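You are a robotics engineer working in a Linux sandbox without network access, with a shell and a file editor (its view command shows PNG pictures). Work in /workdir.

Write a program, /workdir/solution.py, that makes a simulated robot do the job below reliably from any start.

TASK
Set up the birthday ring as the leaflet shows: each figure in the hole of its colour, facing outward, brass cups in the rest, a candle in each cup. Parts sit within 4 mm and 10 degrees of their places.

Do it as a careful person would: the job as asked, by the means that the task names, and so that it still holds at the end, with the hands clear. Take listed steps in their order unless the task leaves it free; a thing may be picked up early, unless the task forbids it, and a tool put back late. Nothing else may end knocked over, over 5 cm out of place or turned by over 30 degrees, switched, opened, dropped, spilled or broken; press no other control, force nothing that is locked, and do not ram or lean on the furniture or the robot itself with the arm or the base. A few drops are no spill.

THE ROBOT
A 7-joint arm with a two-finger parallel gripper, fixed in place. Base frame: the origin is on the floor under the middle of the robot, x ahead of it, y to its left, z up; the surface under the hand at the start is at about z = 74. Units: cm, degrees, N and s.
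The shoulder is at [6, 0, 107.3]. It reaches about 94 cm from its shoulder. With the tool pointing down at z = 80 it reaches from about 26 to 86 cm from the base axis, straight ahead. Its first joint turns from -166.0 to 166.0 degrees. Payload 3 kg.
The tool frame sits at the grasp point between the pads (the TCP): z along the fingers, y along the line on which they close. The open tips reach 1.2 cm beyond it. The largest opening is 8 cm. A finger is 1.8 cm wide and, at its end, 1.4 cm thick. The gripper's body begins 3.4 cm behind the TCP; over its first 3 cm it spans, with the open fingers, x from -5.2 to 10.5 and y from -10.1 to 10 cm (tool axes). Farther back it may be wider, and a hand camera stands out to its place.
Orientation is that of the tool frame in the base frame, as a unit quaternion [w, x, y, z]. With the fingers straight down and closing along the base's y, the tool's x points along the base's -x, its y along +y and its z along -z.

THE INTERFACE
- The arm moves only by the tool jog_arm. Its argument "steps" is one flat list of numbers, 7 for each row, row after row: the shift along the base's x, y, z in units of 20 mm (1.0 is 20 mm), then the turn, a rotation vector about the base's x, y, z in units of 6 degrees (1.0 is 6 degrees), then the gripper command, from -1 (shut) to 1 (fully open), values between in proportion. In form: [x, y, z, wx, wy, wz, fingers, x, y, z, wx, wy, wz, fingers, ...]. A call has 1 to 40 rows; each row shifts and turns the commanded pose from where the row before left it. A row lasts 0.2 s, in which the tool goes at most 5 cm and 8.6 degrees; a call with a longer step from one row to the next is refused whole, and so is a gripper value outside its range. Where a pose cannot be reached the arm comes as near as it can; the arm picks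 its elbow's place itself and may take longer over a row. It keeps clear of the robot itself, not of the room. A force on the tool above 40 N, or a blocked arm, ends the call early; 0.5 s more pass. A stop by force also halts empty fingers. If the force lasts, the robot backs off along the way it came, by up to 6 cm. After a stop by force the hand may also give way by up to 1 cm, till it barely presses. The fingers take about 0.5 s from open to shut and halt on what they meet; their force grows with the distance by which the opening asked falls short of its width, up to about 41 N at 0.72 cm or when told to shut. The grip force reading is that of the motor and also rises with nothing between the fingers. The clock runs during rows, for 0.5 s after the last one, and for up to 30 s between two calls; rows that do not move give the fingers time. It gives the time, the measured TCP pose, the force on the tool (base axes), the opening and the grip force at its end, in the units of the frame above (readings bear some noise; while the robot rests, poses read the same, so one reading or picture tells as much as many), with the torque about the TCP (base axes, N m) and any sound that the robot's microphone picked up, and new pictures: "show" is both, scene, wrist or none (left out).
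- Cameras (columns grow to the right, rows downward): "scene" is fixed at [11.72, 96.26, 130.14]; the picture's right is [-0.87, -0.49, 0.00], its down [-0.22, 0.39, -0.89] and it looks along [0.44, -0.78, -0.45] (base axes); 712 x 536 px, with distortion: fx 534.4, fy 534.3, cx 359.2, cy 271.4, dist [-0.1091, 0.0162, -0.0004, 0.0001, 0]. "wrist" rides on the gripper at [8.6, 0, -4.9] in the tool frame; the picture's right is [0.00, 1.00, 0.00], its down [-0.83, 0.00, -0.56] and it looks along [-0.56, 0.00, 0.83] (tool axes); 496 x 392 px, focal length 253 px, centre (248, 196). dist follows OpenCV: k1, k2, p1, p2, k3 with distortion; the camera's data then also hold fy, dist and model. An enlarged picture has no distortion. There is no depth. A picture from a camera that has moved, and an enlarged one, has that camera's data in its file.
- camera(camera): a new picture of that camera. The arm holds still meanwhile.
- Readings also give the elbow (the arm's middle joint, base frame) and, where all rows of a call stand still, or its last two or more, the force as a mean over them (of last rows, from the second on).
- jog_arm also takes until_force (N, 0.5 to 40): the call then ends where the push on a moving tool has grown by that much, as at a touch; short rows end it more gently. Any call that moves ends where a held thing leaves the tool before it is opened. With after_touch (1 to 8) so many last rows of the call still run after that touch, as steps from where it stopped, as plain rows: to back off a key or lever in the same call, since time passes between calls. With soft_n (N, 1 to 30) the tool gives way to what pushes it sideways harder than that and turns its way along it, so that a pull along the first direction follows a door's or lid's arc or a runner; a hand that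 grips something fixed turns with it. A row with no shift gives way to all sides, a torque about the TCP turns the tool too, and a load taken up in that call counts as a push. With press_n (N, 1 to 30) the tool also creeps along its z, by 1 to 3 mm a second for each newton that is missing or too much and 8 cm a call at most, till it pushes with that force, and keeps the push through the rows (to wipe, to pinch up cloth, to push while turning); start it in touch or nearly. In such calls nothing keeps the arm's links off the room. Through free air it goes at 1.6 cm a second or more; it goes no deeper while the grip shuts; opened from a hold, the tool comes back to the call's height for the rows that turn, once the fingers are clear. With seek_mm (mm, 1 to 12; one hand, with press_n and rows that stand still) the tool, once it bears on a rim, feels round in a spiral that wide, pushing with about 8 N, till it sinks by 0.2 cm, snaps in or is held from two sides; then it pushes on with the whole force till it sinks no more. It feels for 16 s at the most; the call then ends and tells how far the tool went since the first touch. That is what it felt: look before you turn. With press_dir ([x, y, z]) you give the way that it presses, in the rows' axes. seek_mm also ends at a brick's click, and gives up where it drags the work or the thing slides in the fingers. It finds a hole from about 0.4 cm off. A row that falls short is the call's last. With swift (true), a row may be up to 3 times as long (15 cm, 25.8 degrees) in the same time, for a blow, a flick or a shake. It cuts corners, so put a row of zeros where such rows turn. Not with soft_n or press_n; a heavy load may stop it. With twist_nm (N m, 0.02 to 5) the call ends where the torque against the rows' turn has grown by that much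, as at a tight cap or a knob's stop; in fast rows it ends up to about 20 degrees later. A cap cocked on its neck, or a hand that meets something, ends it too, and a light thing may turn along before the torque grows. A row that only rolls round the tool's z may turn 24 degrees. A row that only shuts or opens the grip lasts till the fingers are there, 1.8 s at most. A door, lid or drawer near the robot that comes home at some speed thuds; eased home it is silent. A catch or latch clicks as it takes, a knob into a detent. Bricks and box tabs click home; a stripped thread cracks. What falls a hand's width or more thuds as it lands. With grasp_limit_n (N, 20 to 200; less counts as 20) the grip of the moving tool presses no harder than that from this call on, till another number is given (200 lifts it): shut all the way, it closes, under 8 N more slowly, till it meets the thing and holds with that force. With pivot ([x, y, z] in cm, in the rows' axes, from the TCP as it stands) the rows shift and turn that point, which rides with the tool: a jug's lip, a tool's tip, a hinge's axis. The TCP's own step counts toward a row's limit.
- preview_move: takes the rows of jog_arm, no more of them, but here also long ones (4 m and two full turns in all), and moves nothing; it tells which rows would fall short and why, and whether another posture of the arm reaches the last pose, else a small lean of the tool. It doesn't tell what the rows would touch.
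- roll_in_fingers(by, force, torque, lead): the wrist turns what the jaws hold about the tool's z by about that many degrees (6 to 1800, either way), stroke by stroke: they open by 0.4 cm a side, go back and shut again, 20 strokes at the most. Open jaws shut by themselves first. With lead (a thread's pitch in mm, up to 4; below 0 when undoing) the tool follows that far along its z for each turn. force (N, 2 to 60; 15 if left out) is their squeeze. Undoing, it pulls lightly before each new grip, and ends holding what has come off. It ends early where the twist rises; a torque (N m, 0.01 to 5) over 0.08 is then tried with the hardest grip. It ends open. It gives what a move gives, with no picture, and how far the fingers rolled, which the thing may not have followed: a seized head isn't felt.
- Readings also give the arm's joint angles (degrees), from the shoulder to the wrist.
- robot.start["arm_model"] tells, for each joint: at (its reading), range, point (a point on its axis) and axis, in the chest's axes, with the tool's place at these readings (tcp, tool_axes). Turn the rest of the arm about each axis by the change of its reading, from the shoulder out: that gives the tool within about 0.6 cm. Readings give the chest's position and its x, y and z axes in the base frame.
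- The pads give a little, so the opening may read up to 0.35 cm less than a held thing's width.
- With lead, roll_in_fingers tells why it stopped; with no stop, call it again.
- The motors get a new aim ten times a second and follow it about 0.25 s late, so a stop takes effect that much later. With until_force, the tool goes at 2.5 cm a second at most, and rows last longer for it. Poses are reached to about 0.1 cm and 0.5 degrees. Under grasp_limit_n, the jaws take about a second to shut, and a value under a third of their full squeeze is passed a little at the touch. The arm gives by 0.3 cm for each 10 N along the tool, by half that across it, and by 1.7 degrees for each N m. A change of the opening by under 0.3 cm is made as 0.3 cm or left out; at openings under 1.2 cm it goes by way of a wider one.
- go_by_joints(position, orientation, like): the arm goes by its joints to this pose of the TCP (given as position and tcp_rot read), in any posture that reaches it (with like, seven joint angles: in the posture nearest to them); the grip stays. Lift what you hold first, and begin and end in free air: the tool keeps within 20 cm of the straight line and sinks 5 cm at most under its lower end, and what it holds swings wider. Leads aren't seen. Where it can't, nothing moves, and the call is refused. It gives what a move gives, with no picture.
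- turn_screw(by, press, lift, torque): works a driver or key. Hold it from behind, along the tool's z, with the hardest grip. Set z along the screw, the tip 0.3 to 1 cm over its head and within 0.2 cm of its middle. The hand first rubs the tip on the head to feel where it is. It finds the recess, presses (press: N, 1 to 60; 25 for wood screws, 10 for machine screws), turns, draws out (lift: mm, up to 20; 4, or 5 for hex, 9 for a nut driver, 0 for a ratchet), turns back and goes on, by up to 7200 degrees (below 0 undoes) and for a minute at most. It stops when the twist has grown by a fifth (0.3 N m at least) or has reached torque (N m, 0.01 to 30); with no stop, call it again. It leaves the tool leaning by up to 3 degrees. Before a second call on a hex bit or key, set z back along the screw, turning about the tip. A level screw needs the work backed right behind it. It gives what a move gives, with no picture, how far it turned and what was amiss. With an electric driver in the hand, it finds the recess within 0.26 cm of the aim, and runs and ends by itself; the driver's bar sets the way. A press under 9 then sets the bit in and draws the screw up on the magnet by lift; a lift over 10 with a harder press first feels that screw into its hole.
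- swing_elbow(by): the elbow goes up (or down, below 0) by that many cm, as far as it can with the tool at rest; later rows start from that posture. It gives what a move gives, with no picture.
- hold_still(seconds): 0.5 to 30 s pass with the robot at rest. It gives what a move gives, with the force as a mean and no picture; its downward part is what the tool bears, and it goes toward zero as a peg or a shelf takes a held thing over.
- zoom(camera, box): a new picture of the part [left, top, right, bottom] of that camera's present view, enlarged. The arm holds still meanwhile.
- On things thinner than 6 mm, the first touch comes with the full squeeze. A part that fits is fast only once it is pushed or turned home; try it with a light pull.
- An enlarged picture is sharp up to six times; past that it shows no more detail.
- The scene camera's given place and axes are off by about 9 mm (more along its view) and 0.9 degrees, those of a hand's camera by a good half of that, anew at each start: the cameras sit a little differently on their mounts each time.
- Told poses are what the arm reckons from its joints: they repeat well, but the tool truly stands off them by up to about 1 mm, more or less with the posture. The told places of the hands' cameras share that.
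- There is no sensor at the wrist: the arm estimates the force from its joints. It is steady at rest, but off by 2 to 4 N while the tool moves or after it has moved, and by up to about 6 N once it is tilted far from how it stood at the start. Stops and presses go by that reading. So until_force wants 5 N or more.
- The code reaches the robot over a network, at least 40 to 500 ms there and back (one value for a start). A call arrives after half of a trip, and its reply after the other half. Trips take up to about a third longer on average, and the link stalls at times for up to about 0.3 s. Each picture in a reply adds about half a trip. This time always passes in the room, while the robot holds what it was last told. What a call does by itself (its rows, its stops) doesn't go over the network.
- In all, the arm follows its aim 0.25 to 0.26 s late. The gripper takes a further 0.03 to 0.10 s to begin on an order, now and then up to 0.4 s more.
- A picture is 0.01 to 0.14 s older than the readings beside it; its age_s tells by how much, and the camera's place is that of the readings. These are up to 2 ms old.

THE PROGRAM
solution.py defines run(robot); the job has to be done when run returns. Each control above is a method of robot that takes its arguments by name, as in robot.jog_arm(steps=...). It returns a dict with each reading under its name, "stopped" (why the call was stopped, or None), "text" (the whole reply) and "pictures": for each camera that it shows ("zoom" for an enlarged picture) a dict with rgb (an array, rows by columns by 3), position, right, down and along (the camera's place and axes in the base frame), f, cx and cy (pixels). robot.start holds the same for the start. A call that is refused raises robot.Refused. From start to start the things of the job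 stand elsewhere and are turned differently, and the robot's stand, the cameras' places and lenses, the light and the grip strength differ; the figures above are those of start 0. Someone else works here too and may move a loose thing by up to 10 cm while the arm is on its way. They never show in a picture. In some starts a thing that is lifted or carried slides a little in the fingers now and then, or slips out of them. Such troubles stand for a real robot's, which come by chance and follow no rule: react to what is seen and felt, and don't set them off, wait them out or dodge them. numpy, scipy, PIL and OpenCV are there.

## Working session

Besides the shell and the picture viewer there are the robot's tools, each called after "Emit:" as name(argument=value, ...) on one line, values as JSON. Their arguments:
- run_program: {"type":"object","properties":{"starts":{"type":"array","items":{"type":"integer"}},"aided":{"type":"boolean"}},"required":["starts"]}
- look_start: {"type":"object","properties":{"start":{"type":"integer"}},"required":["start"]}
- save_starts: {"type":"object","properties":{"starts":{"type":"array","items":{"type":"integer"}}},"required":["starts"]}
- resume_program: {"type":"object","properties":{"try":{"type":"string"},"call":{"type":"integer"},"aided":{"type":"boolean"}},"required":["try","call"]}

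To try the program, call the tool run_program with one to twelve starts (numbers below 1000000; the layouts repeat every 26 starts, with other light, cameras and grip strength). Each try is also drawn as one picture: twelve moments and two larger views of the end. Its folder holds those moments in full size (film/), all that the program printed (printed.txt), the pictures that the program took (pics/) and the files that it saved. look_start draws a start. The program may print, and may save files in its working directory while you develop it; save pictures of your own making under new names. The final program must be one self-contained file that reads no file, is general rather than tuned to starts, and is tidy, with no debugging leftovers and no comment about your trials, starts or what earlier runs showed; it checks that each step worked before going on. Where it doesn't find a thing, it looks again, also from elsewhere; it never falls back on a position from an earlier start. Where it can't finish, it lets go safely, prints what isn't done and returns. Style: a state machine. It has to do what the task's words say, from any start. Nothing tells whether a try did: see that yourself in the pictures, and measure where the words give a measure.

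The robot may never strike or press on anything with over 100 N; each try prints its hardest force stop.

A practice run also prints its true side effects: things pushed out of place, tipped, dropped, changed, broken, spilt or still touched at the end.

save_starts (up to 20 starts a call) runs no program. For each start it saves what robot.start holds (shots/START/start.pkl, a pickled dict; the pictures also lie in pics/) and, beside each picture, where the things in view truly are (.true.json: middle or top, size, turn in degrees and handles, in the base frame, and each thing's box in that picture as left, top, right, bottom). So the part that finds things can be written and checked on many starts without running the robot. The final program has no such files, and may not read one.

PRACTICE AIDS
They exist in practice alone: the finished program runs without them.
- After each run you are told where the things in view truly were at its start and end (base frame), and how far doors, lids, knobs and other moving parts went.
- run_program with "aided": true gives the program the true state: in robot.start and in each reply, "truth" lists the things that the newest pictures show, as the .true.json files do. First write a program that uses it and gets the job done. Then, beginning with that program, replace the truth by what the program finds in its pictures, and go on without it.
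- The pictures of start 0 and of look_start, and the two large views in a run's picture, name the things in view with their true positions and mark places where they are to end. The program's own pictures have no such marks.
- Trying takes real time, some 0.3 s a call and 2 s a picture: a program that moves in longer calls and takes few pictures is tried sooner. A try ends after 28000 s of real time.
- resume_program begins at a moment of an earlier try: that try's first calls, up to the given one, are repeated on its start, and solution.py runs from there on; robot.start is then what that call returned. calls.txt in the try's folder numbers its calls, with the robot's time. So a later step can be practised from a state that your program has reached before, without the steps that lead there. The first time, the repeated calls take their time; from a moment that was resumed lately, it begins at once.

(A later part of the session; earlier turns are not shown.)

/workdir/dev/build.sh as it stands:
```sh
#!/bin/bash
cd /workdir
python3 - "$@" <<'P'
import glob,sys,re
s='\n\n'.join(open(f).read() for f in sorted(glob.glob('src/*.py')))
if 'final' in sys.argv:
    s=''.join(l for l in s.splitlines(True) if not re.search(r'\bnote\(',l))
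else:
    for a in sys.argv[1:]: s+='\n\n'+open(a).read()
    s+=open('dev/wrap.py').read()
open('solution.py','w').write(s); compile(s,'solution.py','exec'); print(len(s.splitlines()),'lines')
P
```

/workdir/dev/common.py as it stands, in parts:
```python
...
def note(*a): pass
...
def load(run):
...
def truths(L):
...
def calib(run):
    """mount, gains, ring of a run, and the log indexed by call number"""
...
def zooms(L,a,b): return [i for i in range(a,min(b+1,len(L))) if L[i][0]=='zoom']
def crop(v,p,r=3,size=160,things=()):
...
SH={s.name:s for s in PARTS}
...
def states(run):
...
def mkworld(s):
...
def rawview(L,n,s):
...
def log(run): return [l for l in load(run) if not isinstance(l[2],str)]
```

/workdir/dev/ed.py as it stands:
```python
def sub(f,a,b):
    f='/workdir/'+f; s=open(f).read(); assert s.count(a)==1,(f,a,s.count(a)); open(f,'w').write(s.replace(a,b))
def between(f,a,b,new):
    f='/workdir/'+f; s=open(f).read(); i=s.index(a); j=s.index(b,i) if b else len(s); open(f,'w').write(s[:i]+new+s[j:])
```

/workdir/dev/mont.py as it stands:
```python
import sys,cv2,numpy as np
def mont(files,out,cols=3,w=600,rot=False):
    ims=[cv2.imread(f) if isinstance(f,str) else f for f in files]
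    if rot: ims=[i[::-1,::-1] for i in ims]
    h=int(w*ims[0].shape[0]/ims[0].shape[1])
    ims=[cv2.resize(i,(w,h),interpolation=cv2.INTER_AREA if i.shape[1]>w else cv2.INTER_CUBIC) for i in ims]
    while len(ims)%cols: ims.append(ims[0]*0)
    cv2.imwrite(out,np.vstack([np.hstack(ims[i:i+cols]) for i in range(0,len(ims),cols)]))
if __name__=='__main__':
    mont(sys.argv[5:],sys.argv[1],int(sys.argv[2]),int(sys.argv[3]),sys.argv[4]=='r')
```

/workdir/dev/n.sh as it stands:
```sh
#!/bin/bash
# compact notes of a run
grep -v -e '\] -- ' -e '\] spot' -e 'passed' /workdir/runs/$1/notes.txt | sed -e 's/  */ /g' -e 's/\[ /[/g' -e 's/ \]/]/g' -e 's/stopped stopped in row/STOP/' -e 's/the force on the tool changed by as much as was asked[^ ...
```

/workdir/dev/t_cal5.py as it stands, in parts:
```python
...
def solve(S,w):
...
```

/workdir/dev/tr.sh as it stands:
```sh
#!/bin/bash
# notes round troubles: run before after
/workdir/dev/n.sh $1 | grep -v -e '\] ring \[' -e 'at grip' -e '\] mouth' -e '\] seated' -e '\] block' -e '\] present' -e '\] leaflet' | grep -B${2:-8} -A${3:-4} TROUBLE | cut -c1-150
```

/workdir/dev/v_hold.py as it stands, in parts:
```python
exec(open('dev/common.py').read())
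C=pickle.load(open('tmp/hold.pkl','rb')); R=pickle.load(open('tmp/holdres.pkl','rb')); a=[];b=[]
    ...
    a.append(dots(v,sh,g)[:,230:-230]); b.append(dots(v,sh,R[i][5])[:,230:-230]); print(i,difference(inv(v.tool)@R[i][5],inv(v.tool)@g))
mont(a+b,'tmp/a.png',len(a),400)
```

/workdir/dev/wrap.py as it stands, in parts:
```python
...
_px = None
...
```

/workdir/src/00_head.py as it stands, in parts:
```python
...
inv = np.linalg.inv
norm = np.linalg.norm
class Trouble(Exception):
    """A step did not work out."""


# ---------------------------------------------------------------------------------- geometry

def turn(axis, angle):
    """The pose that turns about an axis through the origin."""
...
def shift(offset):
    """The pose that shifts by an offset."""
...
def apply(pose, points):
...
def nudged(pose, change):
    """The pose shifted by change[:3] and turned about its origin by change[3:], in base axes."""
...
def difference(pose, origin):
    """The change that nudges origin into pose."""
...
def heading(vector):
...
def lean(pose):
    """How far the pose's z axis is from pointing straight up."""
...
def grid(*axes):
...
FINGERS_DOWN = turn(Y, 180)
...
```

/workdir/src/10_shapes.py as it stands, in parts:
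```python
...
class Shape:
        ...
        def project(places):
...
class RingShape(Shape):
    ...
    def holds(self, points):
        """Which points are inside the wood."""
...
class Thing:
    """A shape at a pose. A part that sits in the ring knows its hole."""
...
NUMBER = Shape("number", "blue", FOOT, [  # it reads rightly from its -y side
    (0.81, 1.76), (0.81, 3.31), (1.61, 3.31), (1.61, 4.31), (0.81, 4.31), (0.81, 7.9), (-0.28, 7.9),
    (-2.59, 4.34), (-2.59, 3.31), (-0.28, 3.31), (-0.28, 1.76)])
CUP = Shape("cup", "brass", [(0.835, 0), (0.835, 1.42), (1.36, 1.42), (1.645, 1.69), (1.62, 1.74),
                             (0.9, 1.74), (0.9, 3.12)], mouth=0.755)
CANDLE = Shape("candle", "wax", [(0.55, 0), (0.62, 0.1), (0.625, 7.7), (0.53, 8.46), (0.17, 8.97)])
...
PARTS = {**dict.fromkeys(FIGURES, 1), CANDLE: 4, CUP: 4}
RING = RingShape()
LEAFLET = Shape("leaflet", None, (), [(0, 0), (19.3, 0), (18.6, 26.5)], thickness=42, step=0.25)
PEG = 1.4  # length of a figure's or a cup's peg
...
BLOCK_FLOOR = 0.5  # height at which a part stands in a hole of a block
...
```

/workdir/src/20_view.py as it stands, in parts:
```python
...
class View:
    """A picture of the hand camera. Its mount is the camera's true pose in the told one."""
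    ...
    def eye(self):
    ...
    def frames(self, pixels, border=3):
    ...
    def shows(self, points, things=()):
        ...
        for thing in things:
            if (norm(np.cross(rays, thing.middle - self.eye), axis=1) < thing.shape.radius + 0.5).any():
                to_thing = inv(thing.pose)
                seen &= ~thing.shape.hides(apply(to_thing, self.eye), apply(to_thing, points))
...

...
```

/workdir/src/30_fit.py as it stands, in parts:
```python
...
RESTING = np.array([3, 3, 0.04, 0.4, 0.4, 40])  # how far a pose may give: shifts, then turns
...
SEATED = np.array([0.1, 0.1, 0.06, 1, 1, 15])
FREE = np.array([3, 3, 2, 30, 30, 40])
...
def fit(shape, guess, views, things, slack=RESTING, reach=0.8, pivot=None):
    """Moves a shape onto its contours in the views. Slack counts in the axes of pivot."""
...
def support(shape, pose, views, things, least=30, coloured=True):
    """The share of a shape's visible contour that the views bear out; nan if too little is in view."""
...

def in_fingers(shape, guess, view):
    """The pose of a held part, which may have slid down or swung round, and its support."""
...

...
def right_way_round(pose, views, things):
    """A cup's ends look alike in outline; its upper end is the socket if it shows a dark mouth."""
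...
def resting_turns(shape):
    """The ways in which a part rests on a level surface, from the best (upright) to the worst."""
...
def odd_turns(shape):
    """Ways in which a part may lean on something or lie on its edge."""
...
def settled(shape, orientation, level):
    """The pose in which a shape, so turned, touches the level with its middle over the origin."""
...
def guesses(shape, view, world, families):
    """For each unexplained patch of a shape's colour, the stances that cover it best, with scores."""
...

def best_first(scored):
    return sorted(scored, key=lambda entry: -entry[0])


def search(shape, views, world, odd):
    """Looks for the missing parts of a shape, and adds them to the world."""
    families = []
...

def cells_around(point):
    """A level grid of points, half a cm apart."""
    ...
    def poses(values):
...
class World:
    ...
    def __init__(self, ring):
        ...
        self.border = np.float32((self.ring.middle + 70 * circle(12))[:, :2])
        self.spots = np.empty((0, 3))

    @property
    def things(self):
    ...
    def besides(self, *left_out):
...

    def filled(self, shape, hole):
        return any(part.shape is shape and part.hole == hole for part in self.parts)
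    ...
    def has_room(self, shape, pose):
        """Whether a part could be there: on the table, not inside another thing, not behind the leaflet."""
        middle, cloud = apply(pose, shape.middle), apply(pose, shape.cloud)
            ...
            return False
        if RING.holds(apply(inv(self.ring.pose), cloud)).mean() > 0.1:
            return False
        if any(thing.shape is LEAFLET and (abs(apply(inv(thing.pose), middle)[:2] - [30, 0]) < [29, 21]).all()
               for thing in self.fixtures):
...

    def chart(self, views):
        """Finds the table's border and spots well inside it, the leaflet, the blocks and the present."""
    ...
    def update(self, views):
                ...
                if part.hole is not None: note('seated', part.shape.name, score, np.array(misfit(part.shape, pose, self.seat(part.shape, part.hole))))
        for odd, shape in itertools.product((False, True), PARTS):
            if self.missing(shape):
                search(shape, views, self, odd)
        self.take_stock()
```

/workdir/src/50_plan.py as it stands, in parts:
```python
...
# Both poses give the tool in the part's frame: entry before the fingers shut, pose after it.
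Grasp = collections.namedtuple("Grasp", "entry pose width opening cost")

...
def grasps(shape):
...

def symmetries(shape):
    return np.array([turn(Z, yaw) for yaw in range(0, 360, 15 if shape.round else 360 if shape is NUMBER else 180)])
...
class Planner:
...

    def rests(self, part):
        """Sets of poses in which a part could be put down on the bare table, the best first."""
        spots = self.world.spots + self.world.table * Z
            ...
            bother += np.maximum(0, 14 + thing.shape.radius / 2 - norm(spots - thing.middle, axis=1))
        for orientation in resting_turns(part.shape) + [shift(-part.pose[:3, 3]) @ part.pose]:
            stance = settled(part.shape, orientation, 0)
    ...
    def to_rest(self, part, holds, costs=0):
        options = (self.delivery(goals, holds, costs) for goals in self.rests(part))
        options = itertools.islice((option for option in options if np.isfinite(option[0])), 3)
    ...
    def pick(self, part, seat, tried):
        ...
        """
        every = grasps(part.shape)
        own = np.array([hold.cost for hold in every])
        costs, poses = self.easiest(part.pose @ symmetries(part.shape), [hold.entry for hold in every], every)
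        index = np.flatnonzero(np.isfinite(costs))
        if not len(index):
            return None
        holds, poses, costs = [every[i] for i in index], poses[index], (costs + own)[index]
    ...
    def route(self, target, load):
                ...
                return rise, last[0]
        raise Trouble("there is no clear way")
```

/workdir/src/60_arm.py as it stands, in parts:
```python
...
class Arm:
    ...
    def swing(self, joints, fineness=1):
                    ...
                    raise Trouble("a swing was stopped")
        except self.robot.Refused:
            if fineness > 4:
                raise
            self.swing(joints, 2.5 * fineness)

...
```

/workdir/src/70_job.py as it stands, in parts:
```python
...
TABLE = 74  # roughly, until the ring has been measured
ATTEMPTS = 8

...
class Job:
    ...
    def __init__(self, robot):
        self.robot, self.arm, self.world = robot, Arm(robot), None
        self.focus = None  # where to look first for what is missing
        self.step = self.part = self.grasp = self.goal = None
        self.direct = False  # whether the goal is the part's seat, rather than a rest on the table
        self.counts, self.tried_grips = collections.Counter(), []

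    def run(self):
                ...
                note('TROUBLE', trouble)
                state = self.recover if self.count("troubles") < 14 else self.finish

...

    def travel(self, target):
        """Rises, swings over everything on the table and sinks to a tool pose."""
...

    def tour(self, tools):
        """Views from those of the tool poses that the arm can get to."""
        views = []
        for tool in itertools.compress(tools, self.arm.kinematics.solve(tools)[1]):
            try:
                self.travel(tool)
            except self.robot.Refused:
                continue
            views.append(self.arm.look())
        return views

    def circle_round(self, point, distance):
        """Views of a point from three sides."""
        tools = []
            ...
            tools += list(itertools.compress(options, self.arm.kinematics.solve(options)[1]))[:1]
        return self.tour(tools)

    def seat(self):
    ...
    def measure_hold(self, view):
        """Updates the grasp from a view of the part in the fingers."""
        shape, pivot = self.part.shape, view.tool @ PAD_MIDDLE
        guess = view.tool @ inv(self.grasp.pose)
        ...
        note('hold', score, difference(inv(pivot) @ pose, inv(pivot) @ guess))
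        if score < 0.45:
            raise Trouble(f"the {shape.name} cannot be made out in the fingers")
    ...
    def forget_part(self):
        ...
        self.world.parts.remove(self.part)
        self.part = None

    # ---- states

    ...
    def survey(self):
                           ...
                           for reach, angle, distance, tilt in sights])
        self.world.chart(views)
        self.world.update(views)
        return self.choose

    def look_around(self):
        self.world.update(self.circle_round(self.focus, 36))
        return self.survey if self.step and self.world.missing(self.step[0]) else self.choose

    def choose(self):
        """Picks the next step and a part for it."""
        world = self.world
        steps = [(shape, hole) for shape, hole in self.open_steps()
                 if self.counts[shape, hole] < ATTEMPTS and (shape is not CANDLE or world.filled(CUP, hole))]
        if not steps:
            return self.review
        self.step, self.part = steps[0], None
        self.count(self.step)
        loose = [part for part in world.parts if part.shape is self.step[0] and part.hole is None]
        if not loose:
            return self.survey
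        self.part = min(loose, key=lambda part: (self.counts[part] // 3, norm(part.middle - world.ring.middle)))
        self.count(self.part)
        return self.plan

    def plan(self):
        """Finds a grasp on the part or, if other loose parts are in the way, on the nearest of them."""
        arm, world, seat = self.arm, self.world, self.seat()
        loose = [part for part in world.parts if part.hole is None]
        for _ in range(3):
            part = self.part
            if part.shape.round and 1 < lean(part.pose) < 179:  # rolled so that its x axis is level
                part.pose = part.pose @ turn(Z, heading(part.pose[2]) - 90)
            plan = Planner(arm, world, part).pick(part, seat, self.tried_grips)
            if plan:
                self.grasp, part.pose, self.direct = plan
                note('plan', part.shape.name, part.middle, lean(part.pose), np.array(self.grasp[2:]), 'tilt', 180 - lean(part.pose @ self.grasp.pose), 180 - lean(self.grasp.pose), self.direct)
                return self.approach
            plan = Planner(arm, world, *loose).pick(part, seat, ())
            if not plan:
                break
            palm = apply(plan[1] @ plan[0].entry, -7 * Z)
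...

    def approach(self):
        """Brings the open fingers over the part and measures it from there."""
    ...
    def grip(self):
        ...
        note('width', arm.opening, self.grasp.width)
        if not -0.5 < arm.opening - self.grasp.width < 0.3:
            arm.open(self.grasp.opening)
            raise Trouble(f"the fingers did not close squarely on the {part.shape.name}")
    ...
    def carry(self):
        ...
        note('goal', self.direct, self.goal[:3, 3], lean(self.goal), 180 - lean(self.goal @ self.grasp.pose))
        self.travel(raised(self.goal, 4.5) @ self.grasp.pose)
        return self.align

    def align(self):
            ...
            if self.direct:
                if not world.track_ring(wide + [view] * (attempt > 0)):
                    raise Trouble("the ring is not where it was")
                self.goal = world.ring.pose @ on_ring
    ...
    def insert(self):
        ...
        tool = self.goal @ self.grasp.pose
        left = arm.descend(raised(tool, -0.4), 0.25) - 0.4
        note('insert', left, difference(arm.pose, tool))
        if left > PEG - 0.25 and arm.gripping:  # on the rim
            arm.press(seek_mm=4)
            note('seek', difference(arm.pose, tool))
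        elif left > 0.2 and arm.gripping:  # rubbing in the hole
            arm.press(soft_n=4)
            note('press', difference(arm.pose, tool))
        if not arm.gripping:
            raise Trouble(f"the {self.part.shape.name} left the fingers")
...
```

```bash
cd /workdir && dev/tr.sh 014_start18 8 3 | grep -v ': force'; echo ======; dev/tr.sh 014_start11 10 3 | grep -v ': force'
```

```text
[94] hold 0.96 [-0.07 -0.02 0.01 -0.21 -0.64 -0.18]
[94] align [0.06 -0.2 -2.43 0.1 -0.59 -0.43]
[97] hold 0.92 [-0.01 0. 0.03 -0.06 -0.49 0.23]
[97] align [0.02 0.06 0.1 -0.13 -0.71 -0.18]
[98] insert 1.19 [0.02 0.06 1.19 -0.16 0.16 -0.29]
[99] seek [-0.86 -0.27 -0.08 -0.24 -0.4 0.52]
[104] check 0.13 [0.06 5.85]
[104] TROUBLE the tree is not seen where it was let go
[116] ring anew 0.82 [-0.54 -0.42 0.02 -0. 0. 1.38]
[116] found tree 0.93 [68.34 29.04 78.47] 0.59 168.22 False
[116] plan heart [65.12 65.22 75.12] 98.06 [1.67 4.5 6.75] tilt 21.94 120.0 False
[122] pre 0.75 [0.05 -0.08 -0.04 0.29 0.01 0.17]
[124] width 1.52 1.67
[125] goal False [44.48 63.05 75.57] 97.83 22.25
[130] hold 0.65 [-0.22 -0.06 -0.31 3.6 14.76 -3.55]
[130] align [-0.06 0.01 -4.15 3.51 15.22 -1.72]
[130] goal False [44.29 63.19 77.25] 112.79 22.1
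[133] hold 0.08 [0.5 -0.01 -0.46 1.14 24.87 3.11]
[133] TROUBLE the heart cannot be made out in the fingers
[134] goal False [44.29 63.18 77.25] 112.81 22.09
[137] hold 0.49 [0.03 -0.03 0.07 1.64 -2.44 -2.95]
[137] align [-0. -0.04 -3.71 -3.51 -0.79 -2.11]
[140] hold 0.56 [0.03 0.01 -0. 0.07 -0.66 0.22]
[140] align [-0.11 0. -0.04 -0.56 -0.59 -0.18]
[145] check 0.31 [50.63 123.62]
[145] TROUBLE the heart is not seen where it was let go
[151] TROUBLE there is no clear way
[209] found heart 0.94 [41.14 64.84 75.1] 97.68 -124.74 False
[209] plan heart [41.14 64.84 75.1] 97.68 [4.74 7.5 3.7] tilt 47.57 50.94 True
[215] pre 0.87 [0.11 -0.01 0. 0.08 -0.19 0.95]
--
[410] hold 0.92 [-0.1 -0.03 0.52 -0.03 -1.42 -0.]
[410] align [-0.07 -0.04 -1.9 -0.7 -0.98 0.09]
[413] hold 0.91 [0.03 -0. -0.02 0.01 0.2 0.]
[413] align [-0.01 -0.07 -0.02 0.01 0.49 -0.29]
[414] insert 1.22 [-0.02 0.01 1.22 -0.18 -0.04 -0.12]
[415] seek [-0.83 -0.74 -0.05 -0.01 -0.48 1.01]
[420] check 0.07 [0.23 0.71]
[420] TROUBLE the cup is not seen where it was let go
[432] ring anew 0.66 [-0.28 -0.87 0.03 0. 0.01 -0.93]
[432] found cup 0.85 [59.79 10. 76.15] 0.58 -33.86 False
[432] plan candle [69.52 0.72 79.01] 0.61 [1.2 4. 0.] tilt 0.61 0.0 True
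======
[59] width 1.17 1.19
[60] goal True [75.52 21.69 74.8] 0.0 0.3
[66] hold 1.0 [-0.03 0.01 -0.01 -0.2 -0.04 0.18]
[66] align [0.15 -0.17 -2.44 -0.24 -0.2 0.3]
[69] hold 0.93 [0.01 -0. 0.03 0.01 0.38 0.06]
[69] align [-0.07 0.11 0.02 0.6 0.06 -0.16]
[70] insert 1.2 [0.08 0.02 1.2 -0.03 -0.04 0.16]
[71] seek [-0.68 0.68 -0.07 -0.1 -0.14 0.73]
[75] check 0.34 [0.11 5.96]
[75] TROUBLE the star is not seen where it was let go
[87] ring anew 0.92 [-0.46 0.21 0. 0. 0. 1.24]
[87] found star 0.83 [74.92 22.13 78.24] 0.85 109.3 False
[87] plan tree [74.54 40.29 78.04] 0.88 [1.19 4. 0.] tilt 0.88 0.0 True
[92] pre nan [0. 0. 0. 0. 0. 0.]
[92] TROUBLE the tree is not seen where it was
[104] found tree 0.98 [74.54 40.31 78.04] 0.61 156.54 False
[104] plan tree [74.54 40.31 78.04] 0.61 [1.19 4. 0.] tilt 5.12 5.0 True
[109] pre 1.0 [-0.03 -0.07 0.01 -0.55 0.09 -0.26]
```

```bash
cd /workdir && grep -h real runs/01[24]*/notes.txt | tr '\n' ' '; cat > tmp/q.py <<'E'
exec(open('dev/common.py').read())
ims=[]
for run,a,b,p in (('014_start13',309,345,[69.6,-46.1,75.4]),('014_start21',220,262,[55.4,10.4,78.1])):
    L,view,ring=calib(run); k=0
    for n in zooms(L,a,b):
        v=view(n)
        if v.frames(v.project(np.array(p))) and k<6: ims.append(crop(v,p,6,260)); k+=1; t=[t for t in L[n][2]['truth'] if norm(np.subtract(t['centre'],p))<1]
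    print(t)
mont(ims,'tmp/a.png',6,260)
E
python3 tmp/q.py; grep passed runs/014_start13/notes.txt | awk -F'[][]' '$2>309' | head -8;  grep passed runs/014_start21/notes.txt | awk -F'[][]' '$2>219' | head -8
```

```text
[462] real 1052.54 cpu 72.9 [507] real 1076.42 cpu 76.99 [681] real 1601.29 cpu 259.99 [406] real 841.35 cpu 67.1 [488] real 1904.47 cpu 84.98 [430] real 1697.09 cpu 64.53 [426] real 1631.95 cpu 60.57 [701] real 2094.57 cpu 103.77 [818] real 3182.68 cpu 108.8 [540] real 1881.25 cpu 73.45 [468] real 1658.9 cpu 75.32 [836] real 2460.0 cpu 119.36 [{'name': 'brass cup', 'centre': [69.6, -46.1, 75.4], 'size': [3.2, 3.1, 3.2], 'yaw': -155.0, 'tilt': 65, 'foot_top_z': [72.7, 78.0]}]
[{'name': 'wooden number', 'centre': [55.4, 10.4, 78.1], 'size': [4.2, 2.5, 7.9], 'yaw': 91.0, 'tilt': 123, 'foot_top_z': [74.2, 82.0]}]
[319]   passed cup 0.6 [ 69.68 -46.07  75.44] 64.22
[319]   passed cup 0.59 [ 69.68 -46.07  75.44] 64.23
[319]   passed cup 0.59 [ 69.68 -46.07  75.44] 64.22
[330]   passed cup 0.58 [ 69.64 -46.05  75.47] 64.51
[330]   passed cup 0.58 [ 69.64 -46.05  75.47] 64.52
[330]   passed cup 0.59 [ 69.68 -46.04  75.32] 69.94
[330]   passed cup 0.59 [ 69.68 -46.04  75.33] 69.81
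[330]   passed cup 0.58 [ 69.68 -46.04  75.33] 69.81
[231]   passed number 0.62 [55.5  10.93 77.83] 116.84
```

View /workdir/tmp/a.png

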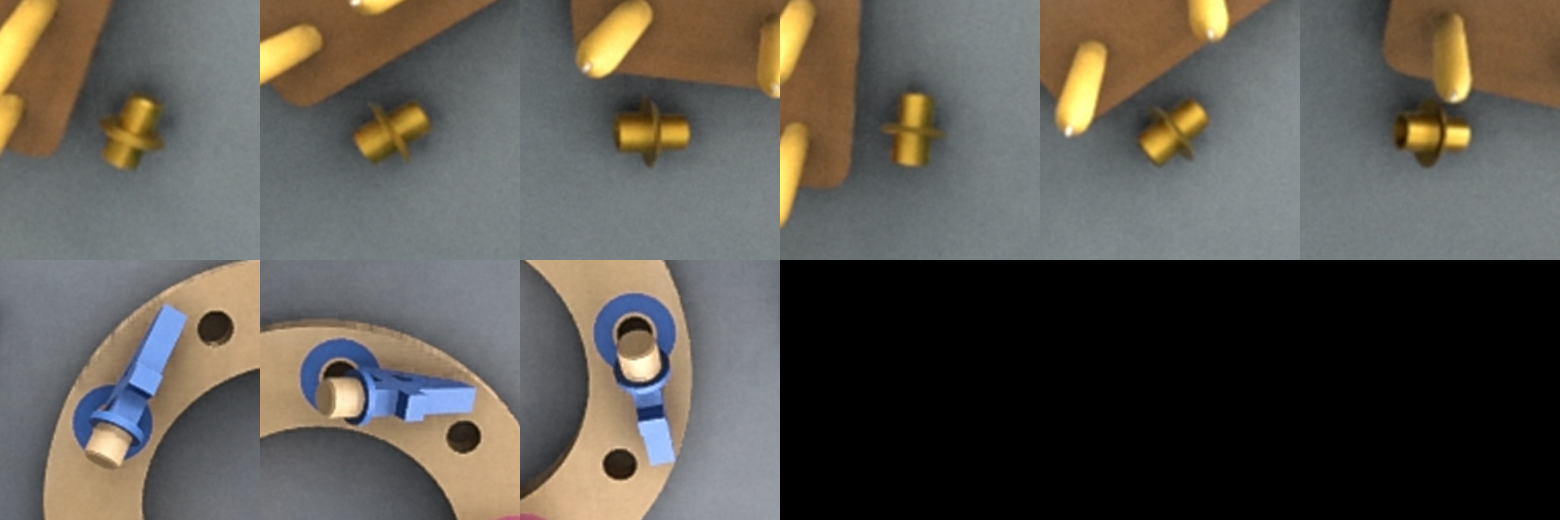

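```bash
cd /workdir && cat > tmp/e.py <<'E'
exec(open('dev/ed.py').read())
# leaflet hides nothing
sub('src/20_view.py','''            if (norm(np.cross(rays, thing.middle - self.eye), axis=1) < thing.shape.radius + 0.5).any():
''','''            passing = norm(np.cross(rays, thing.middle - self.eye), axis=1)
            if thing.shape is not LEAFLET and (passing < thing.shape.radius + 0.5).any():
''')
# NoWay
sub('src/00_head.py','''    """A step did not work out."""
''','''    """A step did not work out."""


class NoWay(Trouble):
    """The arm cannot get to a pose."""
''')
sub('src/50_plan.py','raise Trouble("there is no clear way")','raise NoWay("there is no clear way")')
sub('src/60_arm.py','''        except self.robot.Refused:
            if fineness > 4:
                raise
''','''        except self.robot.Refused as refusal:
            if fineness > 4:
                raise NoWay("a swing was refused") from refusal
''')
# search with leads and polish
between('src/30_fit.py','def search(','def cells_around','''def polished(shape, rated, views, things):
    """A rated pose, improved by fitting from places scattered round it."""
    for change in np.random.default_rng(0).normal(size=(40, 6)) * [0.2, 0.2, 0.2, 6, 6, 6]:
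        pose = fit(shape, nudged(rated[1] @ shift(shape.middle), change) @ shift(-shape.middle), views, things, FREE / 4, 0.2)
        rated = best_first([rated, rating(shape, pose, views, things)])[0]
    return rated


def search(shape, views, world, odd):
    """Looks for the missing parts of a shape. Adds the sure ones to the world and returns doubtful poses."""
    things, families = world.things, []
    for orientation in resting_turns(shape) + odd_turns(shape) * odd:
        upright = abs(orientation[2, 2]) > 0.999
        level = world.table + (1 if odd else BLOCK_FLOOR * (shape is CANDLE and upright))
        full = 360 if not upright or shape is NUMBER else 1 if shape.round else 180
        families.append([settled(shape, turn(Z, yaw) @ orientation, level) for yaw in range(0, full, 18)])
    tried, results = [], []
    for hole in (hole for kind, hole in world.open_steps() if kind is shape):
        seats = [world.seat(shape, hole) @ turn(Z, yaw) for yaw in range(0, 1 if shape.round else 360, 12)]
        _, pose = best_first(rating(shape, seat, views, things) for seat in seats)[0]
        score, pose = rating(shape, fit(shape, pose, views, things, SEATED, 0.2), views, things)
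        results.append((score + 0.05, pose))
    starts = best_first(guess for view in views for guess in guesses(shape, view, world, families))
    for score, pose in [(1, pose) for pose in world.leads[shape]] + starts:
        middle = apply(pose, shape.middle)
        alike = sum(norm(apply(other, shape.middle) - middle) < 2.5 and other[:3, 2] @ pose[:3, 2] > 0.9 for other in tried)
        if score > 0.3 and alike < (3 if shape.round else 6) and len(tried) < 70 and world.has_room(shape, pose):
            tried.append(pose)
            for _ in range(1 + odd):
                pose = fit(shape, pose, views, things, FREE if odd else RESTING, 1.4 if odd else 0.8)
            results.append(rating(shape, pose, views, things))
    doubtful = []
    for score, pose in best_first(results):
        if world.missing(shape) and score > 0.35 and world.has_room(shape, pose) and not world.in_wood(shape, pose):
            if odd and score < 0.85 and len(doubtful) < 3:
                score, pose = polished(shape, (score, pose), views, things)
            if score > 0.72:
                note('found', shape.name, score, apply(pose, shape.middle), lean(pose), heading(pose[:3, 0]), odd)
                world.parts.append(Thing(shape, right_way_round(pose, views, things) if shape is CUP else pose))
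            else:
                if len(doubtful) < 3: note('  passed', shape.name, score, apply(pose, shape.middle), lean(pose))
                doubtful.append(pose)
    return doubtful


''')
sub('src/30_fit.py','''def in_fingers(''','''def rating(shape, pose, views, things):
    return np.nan_to_num(support(shape, pose, views, things)), pose


def best_first(scored):
    return sorted(scored, key=lambda entry: -entry[0])


def in_fingers(''')
sub('src/30_fit.py','''[:4]


def best_first(scored):
    return sorted(scored, key=lambda entry: -entry[0])
''','''[:4]
''')
sub('src/30_fit.py','''        if RING.holds(apply(inv(self.ring.pose), cloud)).mean() > 0.1:
            return False
''','')
sub('src/30_fit.py','''        """Whether a part could be there: on the table, not inside another thing, not behind the leaflet."""''','''        """Whether a part could be there: on the table, apart from the others, not behind the leaflet."""''')
sub('src/30_fit.py','''    def chart(self''','''    def in_wood(self, shape, pose):
        return RING.holds(apply(inv(self.ring.pose) @ pose, shape.cloud)).mean() > 0.1

    def chart(self''')
sub('src/30_fit.py','''        self.spots = np.empty((0, 3))
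''','''        self.spots = np.empty((0, 3))
        self.leads = {shape: [] for shape in PARTS}  # poses that call for a closer look
''')
sub('src/30_fit.py','''            if self.missing(shape):
                search(shape, views, self, odd)
''','''            self.leads[shape] = search(shape, views, self, odd)[:12] if self.missing(shape) else []
''')
E
python3 tmp/e.py; grep -n "leads" src/*.py
```

```text
src/30_fit.py:193:    for score, pose in [(1, pose) for pose in world.leads[shape]] + starts:
src/30_fit.py:348:        self.leads = {shape: [] for shape in PARTS}  # poses that call for a closer look
src/30_fit.py:444:            self.leads[shape] = search(shape, views, self, odd)[:12] if self.missing(shape) else []
src/50_plan.py:188:        Gives the grasp, the part's pose as the grasp counts it, and whether it leads to the seat.
src/70_job.py:13:    """The state machine. Each state is a method that returns the next one; Trouble leads to recover."""
```

```bash
cd /workdir && cat > tmp/e.py <<'E'
exec(open('dev/ed.py').read())
sub('src/30_fit.py','''        for odd, shape in itertools.product((False, True), PARTS):
            self.leads[shape] = search(shape, views, self, odd)[:12] if self.missing(shape) else []
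''','''        for shape in filter(self.missing, PARTS):
            search(shape, views, self, odd=False)
        self.leads = {shape: search(shape, views, self, odd=True)[:12] if self.missing(shape) else [] for shape in PARTS}
''')
sub('src/30_fit.py','''    def filled(self''','''    def loose(self, *shapes):
        return [part for part in self.parts if part.shape in shapes and part.hole is None]

    def filled(self''')
# pinches
sub('src/50_plan.py','''Grasp = collections.namedtuple("Grasp", "entry pose width opening cost")''','''Grasp = collections.namedtuple("Grasp", "entry pose width opening cost firm", defaults=[True])''')
sub('src/50_plan.py','''def symmetries(''','''def pinches(part):
    """Rough grasps across a part as it lies, which serve only to move it elsewhere."""
    found, cloud = [], part.cloud
    for along, up, yaw, tilt in grid([0, -0.25, 0.25], [0, 0.5, 1, 1.5], range(0, 360, 15), [0, -20, 20, -40, 40]):
        spot = part.middle + along * part.shape.height * part.pose[:3, 2] + up * Z
        tool = shift(spot) @ turn(Z, yaw) @ turn(Y, tilt) @ FINGERS_DOWN @ inv(PAD_MIDDLE)
        x, y, z = apply(inv(tool), cloud).T
        between, pinched = (abs(x) < 1.5) & (z < 1.4), (abs(x) < 0.6) & (z < 0.7)
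        if pinched.any() and np.ptp(y[between]) < 6.8 and z.min() > -2.8:
            width = np.ptp(y[between])
            pose = inv(part.pose) @ tool @ shift((y[between].min() + width / 2) * Y)
            cost = 3 * width - 2.5 * np.ptp(y[pinched]) + 2 * up + 4 * abs(along)
            found.append(Grasp(pose, pose, width, round(2 * (width + 1.2)) / 2, cost, firm=False))
    return found


def symmetries(''')
sub('src/50_plan.py','''    def rests(self, part):
''','''    def rests(self, part, turned):
''')
sub('src/50_plan.py','in resting_turns(part.shape) + [shift','in resting_turns(part.shape) * turned + [shift')
sub('src/50_plan.py','for goals in self.rests(part))','for goals in self.rests(part, holds[0].firm))')
between('src/50_plan.py','''        every = grasps(part.shape)
''','''        index = np.flatnonzero(np.isfinite(costs))
        if not len(index):
            return None''','''        return (self.pick_among(grasps(part.shape), part, symmetries(part.shape), seat, tried)
                or self.pick_among(pinches(part), part, np.eye(4)[None], None, tried))

    def pick_among(self, every, part, turns, seat, tried):
        if not every:
            return None
        own = np.array([hold.cost for hold in every])
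        costs, poses = self.easiest(part.pose @ turns, [hold.entry for hold in every], every)
''')
J='src/70_job.py'
sub(J,'ATTEMPTS = 8','ATTEMPTS = 16')
sub(J,'''        self.focus = None  # where to look first for what is missing
''','''        self.focus = None  # where things may have changed
''')
sub(J,'''        self.counts, self.tried_grips = collections.Counter(), []
''','''        self.clearing = False  # whether parts are being moved out of the way of the step's part
        self.counts, self.tried_grips, self.inspected = collections.Counter(), [], []
''')
sub(J,'''    def tour(self, tools):
        """Views from those of the tool poses that the arm can get to."""
        views = []
        for tool in itertools.compress(tools, self.arm.kinematics.solve(tools)[1]):
            try:
                self.travel(tool)
            except self.robot.Refused:
                continue
            views.append(self.arm.look())
        return views

    def circle_round(self, point, distance):
''','''    def tour(self, tools, detail=None):
        """Views from those of the tool poses that the arm can get to."""
        views = []
        for tool in tools:
            with contextlib.suppress(NoWay):
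                self.travel(tool)
                views.append(self.arm.look(detail))
        return views

    def circle_round(self, point, distance, detail=None):
''')
sub(J,'        return self.tour(tools)\n','        return self.tour(tools, detail)\n')
between(J,'''        shape, pivot = self.part.shape, view.tool @ PAD_MIDDLE''','''        if score < 0.45:''','''        shape = self.part.shape
        score, pose = in_fingers(shape, view.tool @ inv(self.grasp.pose), view)
        note('hold', score, difference(inv(view.tool) @ pose, inv(self.grasp.pose)))
''')
sub(J,'''        self.part = None

    # ---- states''','''        self.part, self.inspected = None, []

    def can_take(self, part, seat):
        """Settles on a grasp for this part, if there is one."""
        if part.shape.round and 1 < lean(part.pose) < 179:  # rolled so that its x axis is level
            part.pose = part.pose @ turn(Z, heading(part.pose[2]) - 90)
        plan = Planner(self.arm, self.world, part).pick(part, seat, self.tried_grips)
        if plan:
            self.part, (self.grasp, part.pose, self.direct) = part, plan
            note('plan', part.shape.name, part.middle, lean(part.pose), np.array(self.grasp[2:]), 'tilt', 180 - lean(part.pose @ self.grasp.pose), 180 - lean(self.grasp.pose), self.direct)
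        return bool(plan)

    def blockers(self, part):
        """The parts that keep the hand from this one: loose ones if that is enough, the tallest first."""
        arm, world = self.arm, self.world
        for movable in (world.loose(*PARTS), world.parts):
            plan = Planner(arm, world, *movable).pick(part, None, self.tried_grips)
            if plan:
                grasp, pose, _ = plan
                for other in sorted(set(movable) - {part}, key=lambda other: -other.cloud[:, 2].max()):
                    alone = Planner(arm, world, *world.besides(other))
                    if np.isinf(alone.costs((pose @ grasp.entry)[None], grasp.opening)[0]):
                        yield other

    # ---- states''')
between(J,'''        self.world.chart(views)''','''    def approach''','''        self.world.chart(views)
        self.world.update(views)
        self.focus = None
        return self.choose

    def look_around(self):
        self.world.update(self.circle_round(self.focus, 36))
        self.focus = None
        return self.choose

    def seek(self):
        """Takes a close look at what may be the missing part, or else surveys the table again."""
        shape = self.step[0]
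        for pose in self.world.leads[shape]:
            place = apply(pose, shape.middle)
            if all(norm(place - seen) > 3 for seen in self.inspected):
                self.inspected.append(place)
                self.world.update(self.circle_round(place, 28, around([place], margin=shape.radius + 4)))
                return self.choose
        self.counts[self.step] += 2
        return self.survey

    def choose(self):
        """Picks the next step."""
        if self.focus is not None:
            return self.look_around
        steps = self.steps_left()
        if not steps:
            return self.review
        if not (self.clearing and self.step in steps):
            self.step = steps[0]
        self.count(self.step)
        return self.plan if self.world.loose(self.step[0]) else self.seek

    def plan(self):
        """Finds a grasp on a part for the step or, failing that, on one that is in the way."""
        world = self.world
        parts = sorted(world.loose(self.step[0]), key=lambda part: (
            self.counts[part] // 3, lean(part.pose) > 20, norm(part.middle - world.ring.middle)))
        seat = self.seat() if self.step == self.steps_left()[0] else None
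        self.clearing = not any(self.can_take(part, seat) for part in parts)
        if self.clearing and not any(self.can_take(other, None) for part in parts for other in self.blockers(part)):
            self.part = parts[0]
            self.counts[self.step] += 2
            raise Trouble(f"the hand cannot get at the {self.part.shape.name}")
        self.count(self.part)
        return self.approach

''')
sub(J,'''    def travel(self''','''    def steps_left(self):
        """The open steps that can be taken now and have not been given up."""
        return [(shape, hole) for shape, hole in self.open_steps()
                if self.counts[shape, hole] <= ATTEMPTS and (shape is not CANDLE or self.world.filled(CUP, hole))]

    def travel(self''')
sub(J,'''        seat = self.seat() if self.step == self.steps_left()[0] else None
''','''        seat = None if self.step in self.steps_left()[1:] else self.seat()
''')
sub(J,'''        if not -0.5 < arm.opening - self.grasp.width < 0.3:
''','''        if not (-0.5 < arm.opening - self.grasp.width < 0.3 if self.grasp.firm else arm.gripping):
''')
sub(J,'''        self.travel(raised(self.goal, 4.5) @ self.grasp.pose)
        return self.align
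''','''        self.travel(raised(self.goal, 4.5) @ self.grasp.pose)
        return self.align if self.grasp.firm else self.let_go
''')
sub(J,'''                if not world.track_ring(wide + [view] * (attempt > 0)):
''','''                self.direct = world.track_ring(wide + [view] * (attempt > 0))
                if not self.direct:
''')
between(J,'''        left = arm.descend(raised(tool, -0.4), 0.25) - 0.4''','''        if not arm.gripping:''','''        arm.descend(raised(tool, -0.4), 0.25)
        note('insert', difference(arm.pose, tool))
        for height, manner in ((0.2, {"soft_n": 3}), (PEG - 0.35, {"seek_mm": 4})):  # rubbing, then still on the rim
            if arm.gripping and arm.pose[2, 3] - tool[2, 3] > height:
                arm.press(**manner)
                note('press', manner, difference(arm.pose, tool))
''')
sub(J,'self.count("troubles") < 14','self.count("troubles") < 40')
E
python3 tmp/e.py
cat >> dev/wrap.py <<'E'
_Job_init = Job.__init__
def _init(self, robot):
    global _job
    _job = self; _Job_init(self, robot)
Job.__init__ = _init
_note = note
def note(*a):
    _note(*a)
    if a[0] in ('--', 'hold', 'pre', 'check'):
        job = _job; w = job.world; T = lambda t: (t.shape.name, t.pose.copy(), t.hole, t.shape.boxes)
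        with open('states.pkl', 'ab') as out:
            _pk.dump(dict(n=_px._n, what=a[1] if a[0] == '--' else '#' + a[0], step=job.step and (job.step[0].name, job.step[1]), part=job.part and T(job.part), grasp=job.grasp and tuple(job.grasp), goal=job.goal, direct=job.direct,
                things=w and [T(t) for t in w.things], border=w and w.border, spots=w and w.spots, table=w and w.table, mount=job.arm.mount, gains=job.arm.gains, joints=job.arm.joints, pose=job.arm.pose, opening=job.arm.opening), out)
E
cat > dev/t_upd.py <<'E'
"""re-runs the update of a state: run:n"""
exec(open('dev/common.py').read())
def note(*a):
    if a[0] not in ('seated',): print('  ',*[round(float(x),2) if isinstance(x,(float,np.floating)) else x for x in a])
for arg in sys.argv[1:]:
    run,n=arg.split(':'); n=int(n); L=log(run); S=states(run)
    k=max(i for i,s in enumerate(S) if s['n']<n and s['what'] in('look_around','survey','seek','review')); s=S[k]
    I=zooms(L,s['n']+1,S[k+1]['n']); vs=[View(*rawview(L,i,s)) for i in I]; w=mkworld(s); t=time.time()
    print(arg,s['what'],I)
    if s['what']=='survey': w.chart(vs)
    w.update(vs); print('   %.0f s'%(time.time()-t))
    for t in truths([L[i] for i in I]):
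        if 'block' not in t['name'] and any(k in t['name'] for k in SH):
            e=min((norm(p.middle-t['centre']),abs(lean(p.pose)-t['tilt'])) for p in w.parts)
            if e[0]>0.4 or e[1]>5: print('   MISS',t['name'],t['centre'],t['tilt'],np.array(e))
E
cat > dev/t_pick.py <<'E'
"""re-runs the plan of a state: run:n"""
exec(open('dev/common.py').read())
def note(*a): print('  ',*[round(float(x),2) if isinstance(x,(float,np.floating)) else x for x in a])
def mkjob(run,s):
    class R: start=load(run)[0][2]
    job=Job(R); job.world=mkworld(s); job.arm.joints=s['joints']; job.arm.told=s['pose']; job.arm.opening=s['opening']; job.step=(SH[s['step'][0]],s['step'][1]); return job
for arg in sys.argv[1:]:
    run,n=arg.split(':'); s=[s for s in states(run) if s['n']<=int(n) and s['what']=='plan'][-1]
    job=mkjob(run,s); t=time.time()
    try: print(arg,job.plan().__name__,job.clearing,'%.1f s'%(time.time()-t))
    except Trouble as e: print(arg,e)
E
python3 dev/t_upd.py 014_start21:231 014_start13:319 014_start13:330; python3 dev/t_pick.py 014_start13:319
```

```text
014_start21:231 look_around [225, 228, 231]
     passed number 0.38 [55.73  8.6  78.72] 3.81
   found number 0.91 [55.51 10.57 78.02] 123.09 87.78 True
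   3 s
014_start13:319 look_around [313, 316, 319]
   spot 3.2
   ring anew 0.8 [-0.09  0.06 -0.02  0.    0.    0.21]
     passed cup 0.6 [ 69.68 -46.07  75.44] 64.22
     passed cup 0.59 [ 69.68 -46.07  75.44] 64.23
     passed cup 0.59 [ 69.68 -46.07  75.44] 64.22
     passed cup 0.72 [ 69.73 -46.14  75.25] 63.44
     passed cup 0.7 [ 69.73 -46.15  75.25] 63.5
     passed cup 0.71 [ 69.72 -46.14  75.26] 63.32
   4 s
   MISS brass cup [69.6, -46.1, 75.4] 65 [ 6.32 64.82]
014_start13:330 look_around [324, 327, 330]
     passed cup 0.59 [ 69.64 -46.06  75.46] 64.5
     passed cup 0.59 [ 69.64 -46.05  75.46] 64.49
     passed cup 0.54 [ 69.59 -46.06  75.51] 117.72
     passed cup 0.63 [ 69.69 -46.05  75.32] 67.23
     passed cup 0.64 [ 69.67 -46.06  75.36] 66.4
     passed cup 0.64 [ 69.67 -46.06  75.37] 65.96
   4 s
   MISS brass cup [69.6, -46.1, 75.4] 65 [ 6.33 64.69]
   plan cup [ 69.72 -46.15  75.25] 63.78 [3.53 4.5  4.18 0.  ] tilt 0.0 63.78 False
014_start13:319 approach False 0.7 s
```

```bash
cd /workdir && cat > dev/x_drop.py <<'E'
_travel = Job.travel
_rng = np.random.default_rng()
def _dropping(self, target):
    arm = self.arm
    if arm.gripping and self.direct and self.count(('inject', self.step)) == 1 and _rng.random() < (0.75 if self.part.shape is CANDLE else 0.4):
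        load = apply(inv(self.grasp.pose), self.part.shape.cloud[::3])
        rise, joints = Planner(arm, self.world, self.part).route(target, load)
        if rise > 0.3: arm.move(raised(arm.pose, rise))
        share = _rng.uniform(0.02, 0.8)
        arm.swing(arm.joints + share * (joints - arm.joints))
        note('INJECTED DROP', share, arm.pose[:3, 3])
        arm.open(arm.opening + 1.0); arm.shut(30)
        raise Trouble('injected')
    _travel(self, target)
Job.travel = _dropping
E
dev/build.sh dev/x_drop.py
```

```text
1723 lines
```

Emit:
run_program(starts=[5,6,10,16], aided=true)

```text
start 5: the program ran to its end; ended at 1140 s after 639 calls; force stops 0; side effects: none; picture: runs/015_start5/film.png
truly, at the start (base frame, cm): birthday ring middle [62.7, 19.2, 75.0], turned 86.0 degrees; wooden number middle [72.1, 40.1, 77.9], turned 89.0 degrees; wooden tree middle [43.9, 36.2, 77.9], turned -103.0 degrees; wooden toadstool middle [74.7, 54.2, 77.2], turned -36.0 degrees; wooden heart middle [73.1, 45.6, 77.3], turned 179.0 degrees; wooden star middle [65.8, 65.0, 77.5], turned 66.0 degrees; brass cup middle [44.7, 2.9, 75.6], turned 173.0 degrees; beeswax candle middle [64.4, 0.7, 79.0], turned -90.0 degrees; brass cup middle [59.7, -25.0, 75.6], turned -40.0 degrees; beeswax candle middle [64.4, -5.1, 79.0], turned -90.0 degrees; brass cup middle [75.1, -2.6, 75.6], turned -66.0 degrees; beeswax candle middle [64.4, -10.9, 79.0], turned -90.0 degrees; brass cup middle [74.7, -16.2, 75.6], turned 43.0 degrees; beeswax candle middle [64.4, -16.7, 79.0], turned -90.0 degrees; figure block middle [60.5, 47.0, 75.0], turned -90.0 degrees
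truly, at the end (base frame, cm): birthday ring middle [62.7, 19.1, 75.0], turned 86.0 degrees; wooden number middle [72.6, 17.8, 78.5], turned 86.0 degrees; wooden tree middle [53.5, 23.2, 78.5], turned -115.0 degrees; wooden toadstool middle [65.1, 28.7, 77.8], turned -13.0 degrees; wooden heart middle [63.6, 9.1, 77.9], turned 5.0 degrees; wooden star middle [53.0, 16.3, 78.1], turned 106.0 degrees; brass cup middle [70.8, 24.8, 76.2], turned 103.0 degrees; beeswax candle middle [70.8, 24.8, 80.8], turned -67.0 degrees; brass cup middle [57.0, 10.8, 76.2], turned -75.0 degrees; beeswax candle middle [58.4, 28.1, 80.8], turned -49.0 degrees; brass cup middle [58.3, 28.1, 76.2], turned -25.0 degrees; beeswax candle middle [57.0, 10.8, 80.8], turned -64.0 degrees; brass cup middle [69.9, 12.1, 76.2], turned 17.0 degrees; beeswax candle middle [69.9, 12.1, 80.8], turned 131.0 degrees; leaflet middle [92.5, 27.6, 87.3], turned -96.0 degrees; candle block middle [60.6, -8.0, 75.0], turned -90.0 degrees
carry: injected
carry: injected
carry: a swing was stopped
approach: the cup is not seen where it was
carry: injected
carry: injected
The ring is set up.

start 6: the program ran to its end; ended at 891 s after 546 calls; force stops 0; side effects: none; picture: runs/015_start6/film.png
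truly, at the start (base frame, cm): birthday ring middle [71.5, 21.0, 75.0], turned 89.0 degrees; wooden number middle [44.7, 16.8, 77.9], turned -110.0 degrees; wooden tree middle [77.7, 41.5, 77.9], turned 40.0 degrees; wooden toadstool middle [41.1, 48.5, 77.2], turned 62.0 degrees; wooden heart middle [51.1, 21.6, 77.3], turned -32.0 degrees; wooden star middle [49.4, 55.3, 77.5], turned -129.0 degrees; brass cup middle [52.3, 13.1, 75.6], turned 20.0 degrees; beeswax candle middle [63.4, 1.3, 79.0], turned -94.0 degrees; brass cup middle [61.0, -21.7, 75.6], turned 0.0 degrees; beeswax candle middle [62.9, -4.5, 79.0], turned -94.0 degrees; brass cup middle [79.5, -1.9, 75.6], turned -87.0 degrees; beeswax candle middle [62.5, -10.3, 79.0], turned -94.0 degrees; brass cup middle [75.8, -14.7, 75.6], turned -85.0 degrees; beeswax candle middle [62.0, -16.1, 79.0], turned -94.0 degrees; candle block middle [58.9, -7.1, 75.0], turned -94.0 degrees
truly, at the end (base frame, cm): birthday ring middle [71.5, 21.0, 75.0], turned 89.0 degrees; wooden number middle [81.5, 20.2, 78.5], turned 88.0 degrees; wooden tree middle [62.2, 24.6, 78.5], turned 69.0 degrees; wooden toadstool middle [73.5, 30.7, 77.8], turned -12.0 degrees; wooden heart middle [73.0, 11.1, 77.9], turned 9.0 degrees; wooden star middle [62.0, 17.8, 78.1], turned -72.0 degrees; brass cup middle [66.8, 29.7, 76.2], turned 90.0 degrees; beeswax candle middle [79.3, 27.3, 80.8], turned -71.0 degrees; brass cup middle [79.0, 14.4, 76.2], turned -41.0 degrees; beeswax candle middle [66.8, 29.7, 80.8], turned -62.0 degrees; brass cup middle [79.3, 27.2, 76.2], turned -93.0 degrees; beeswax candle middle [66.4, 12.3, 80.8], turned -60.0 degrees; brass cup middle [66.3, 12.4, 76.2], turned -101.0 degrees;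 beeswax candle middle [79.0, 14.4, 80.8], turned -50.0 degrees; leaflet middle [95.4, 19.5, 87.3], turned -90.0 degrees; candle block middle [58.9, -7.1, 75.0], turned -94.0 degrees
carry: injected
approach: the toadstool is not seen where it was
carry: injected
carry: injected
carry: injected
carry: injected
The ring is set up.

start 10: the program ran to its end; ended at 1124 s after 652 calls; force stops 0; side effects: none; picture: runs/015_start10/film.png
truly, at the start (base frame, cm): birthday ring middle [68.6, 25.4, 75.0], turned -85.0 degrees; wooden number middle [50.0, 53.6, 77.9], turned 154.0 degrees; wooden tree middle [53.6, 71.0, 77.9], turned 123.0 degrees; wooden toadstool middle [43.5, 26.4, 77.2], turned -173.0 degrees; wooden heart middle [73.0, 43.7, 77.3], turned 51.0 degrees; wooden star middle [48.0, 37.9, 77.5], turned 147.0 degrees; brass cup middle [70.9, 5.1, 75.6], turned -128.0 degrees; beeswax candle middle [61.0, 6.7, 79.0], turned -87.0 degrees; brass cup middle [70.5, -3.9, 75.6], turned -77.0 degrees; beeswax candle middle [61.2, 0.9, 79.0], turned -87.0 degrees; brass cup middle [47.8, -11.1, 75.6], turned -154.0 degrees; beeswax candle middle [61.5, -4.9, 79.0], turned -87.0 degrees; brass cup middle [70.8, -19.2, 75.6], turned -93.0 degrees; beeswax candle middle [61.8, -10.7, 79.0], turned -87.0 degrees; candle block middle [57.6, -2.2, 75.0], turned -87.0 degrees
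truly, at the end (base frame, cm): birthday ring middle [71.1, 27.1, 75.0], turned -82.0 degrees; wooden number middle [61.1, 26.1, 78.5], turned -81.0 degrees; wooden tree middle [80.9, 25.0, 78.5], turned 76.0 degrees; wooden toadstool middle [70.8, 17.1, 77.8], turned 177.0 degrees; wooden heart middle [67.9, 36.6, 77.9], turned 17.0 degrees; wooden star middle [79.9, 31.8, 78.1], turned 119.0 degrees; brass cup middle [64.5, 19.6, 76.2], turned -125.0 degrees; beeswax candle middle [64.6, 19.6, 80.8], turned -84.0 degrees; brass cup middle [77.3, 19.2, 76.2], turned -55.0 degrees; beeswax candle middle [62.5, 32.4, 80.8], turned 28.0 degrees; brass cup middle [74.8, 36.4, 76.2], turned -130.0 degrees; beeswax candle middle [77.3, 19.2, 80.8], turned -81.0 degrees; brass cup middle [62.6, 32.4, 76.2], turned 175.0 degrees; beeswax candle middle [74.8, 36.3, 80.8], turned -50.0 degrees; leaflet middle [95.4, 24.5, 87.3], turned -90.0 degrees; figure block middle [60.5, 52.0, 75.0], turned -90.0 degrees
carry: injected
grip: the fingers did not close squarely on the candle
grip: the fingers did not close squarely on the candle
grip: the fingers did not close squarely on the candle
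grip: the fingers did not close squarely on the candle
grip: the fingers did not close squarely on the candle
The ring is set up.

start 16: the program ran to its end; ended at 1337 s after 812 calls; force stops 0; side effects: none; picture: runs/015_start16/film.png
truly, at the start (base frame, cm): birthday ring middle [66.6, 9.6, 75.0], turned -81.0 degrees; wooden number middle [50.3, 27.9, 77.9], turned 45.0 degrees; wooden tree middle [74.1, 39.7, 77.9], turned 118.0 degrees; wooden toadstool middle [72.9, 30.8, 77.2], turned 109.0 degrees; wooden heart middle [47.0, 15.2, 77.3], turned -137.0 degrees; wooden star middle [80.8, 45.3, 77.5], turned 29.0 degrees; brass cup middle [36.0, -14.5, 75.6], turned 25.0 degrees; beeswax candle middle [64.3, -9.3, 79.0], turned -90.0 degrees; brass cup middle [76.1, -9.9, 75.6], turned 118.0 degrees; beeswax candle middle [64.3, -15.1, 79.0], turned -90.0 degrees; brass cup middle [46.0, -30.3, 75.6], turned -104.0 degrees; beeswax candle middle [64.3, -20.9, 79.0], turned -90.0 degrees; brass cup middle [67.9, -36.7, 75.6], turned -138.0 degrees; beeswax candle middle [64.3, -26.7, 79.0], turned -90.0 degrees; candle block middle [60.5, -18.0, 75.0], turned -90.0 degrees
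truly, at the end (base frame, cm): birthday ring middle [66.6, 9.6, 75.0], turned -81.0 degrees; wooden number middle [56.6, 8.5, 78.5], turned -81.0 degrees; wooden tree middle [76.4, 7.7, 78.5], turned 79.0 degrees; wooden toadstool middle [66.3, -0.4, 77.8], turned -1.0 degrees; wooden heart middle [63.4, 19.0, 77.9], turned -162.0 degrees; wooden star middle [75.4, 14.4, 78.1], turned -61.0 degrees; brass cup middle [58.0, 14.7, 76.2], turned -19.0 degrees; beeswax candle middle [70.2, 18.8, 80.8], turned -73.0 degrees; brass cup middle [60.0, 2.1, 76.2], turned 170.0 degrees; beeswax candle middle [58.0, 14.7, 80.8], turned -65.0 degrees; brass cup middle [72.8, 1.8, 76.2], turned -111.0 degrees; beeswax candle middle [60.0, 2.1, 80.8], turned -68.0 degrees; brass cup middle [70.2, 18.9, 76.2], turned -144.0 degrees; beeswax candle middle [72.9, 1.7, 80.8], turned -66.0 degrees; leaflet middle [93.2, 14.7, 87.3], turned -87.0 degrees; candle block middle [60.5, -18.0, 75.0], turned -90.0 degrees
carry: injected
carry: injected
carry: injected
carry: injected
approach: the cup is not seen where it was
approach: the cup is not seen where it was
carry: injected
carry: injected
carry: injected
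carry: injected
The ring is set up.
```

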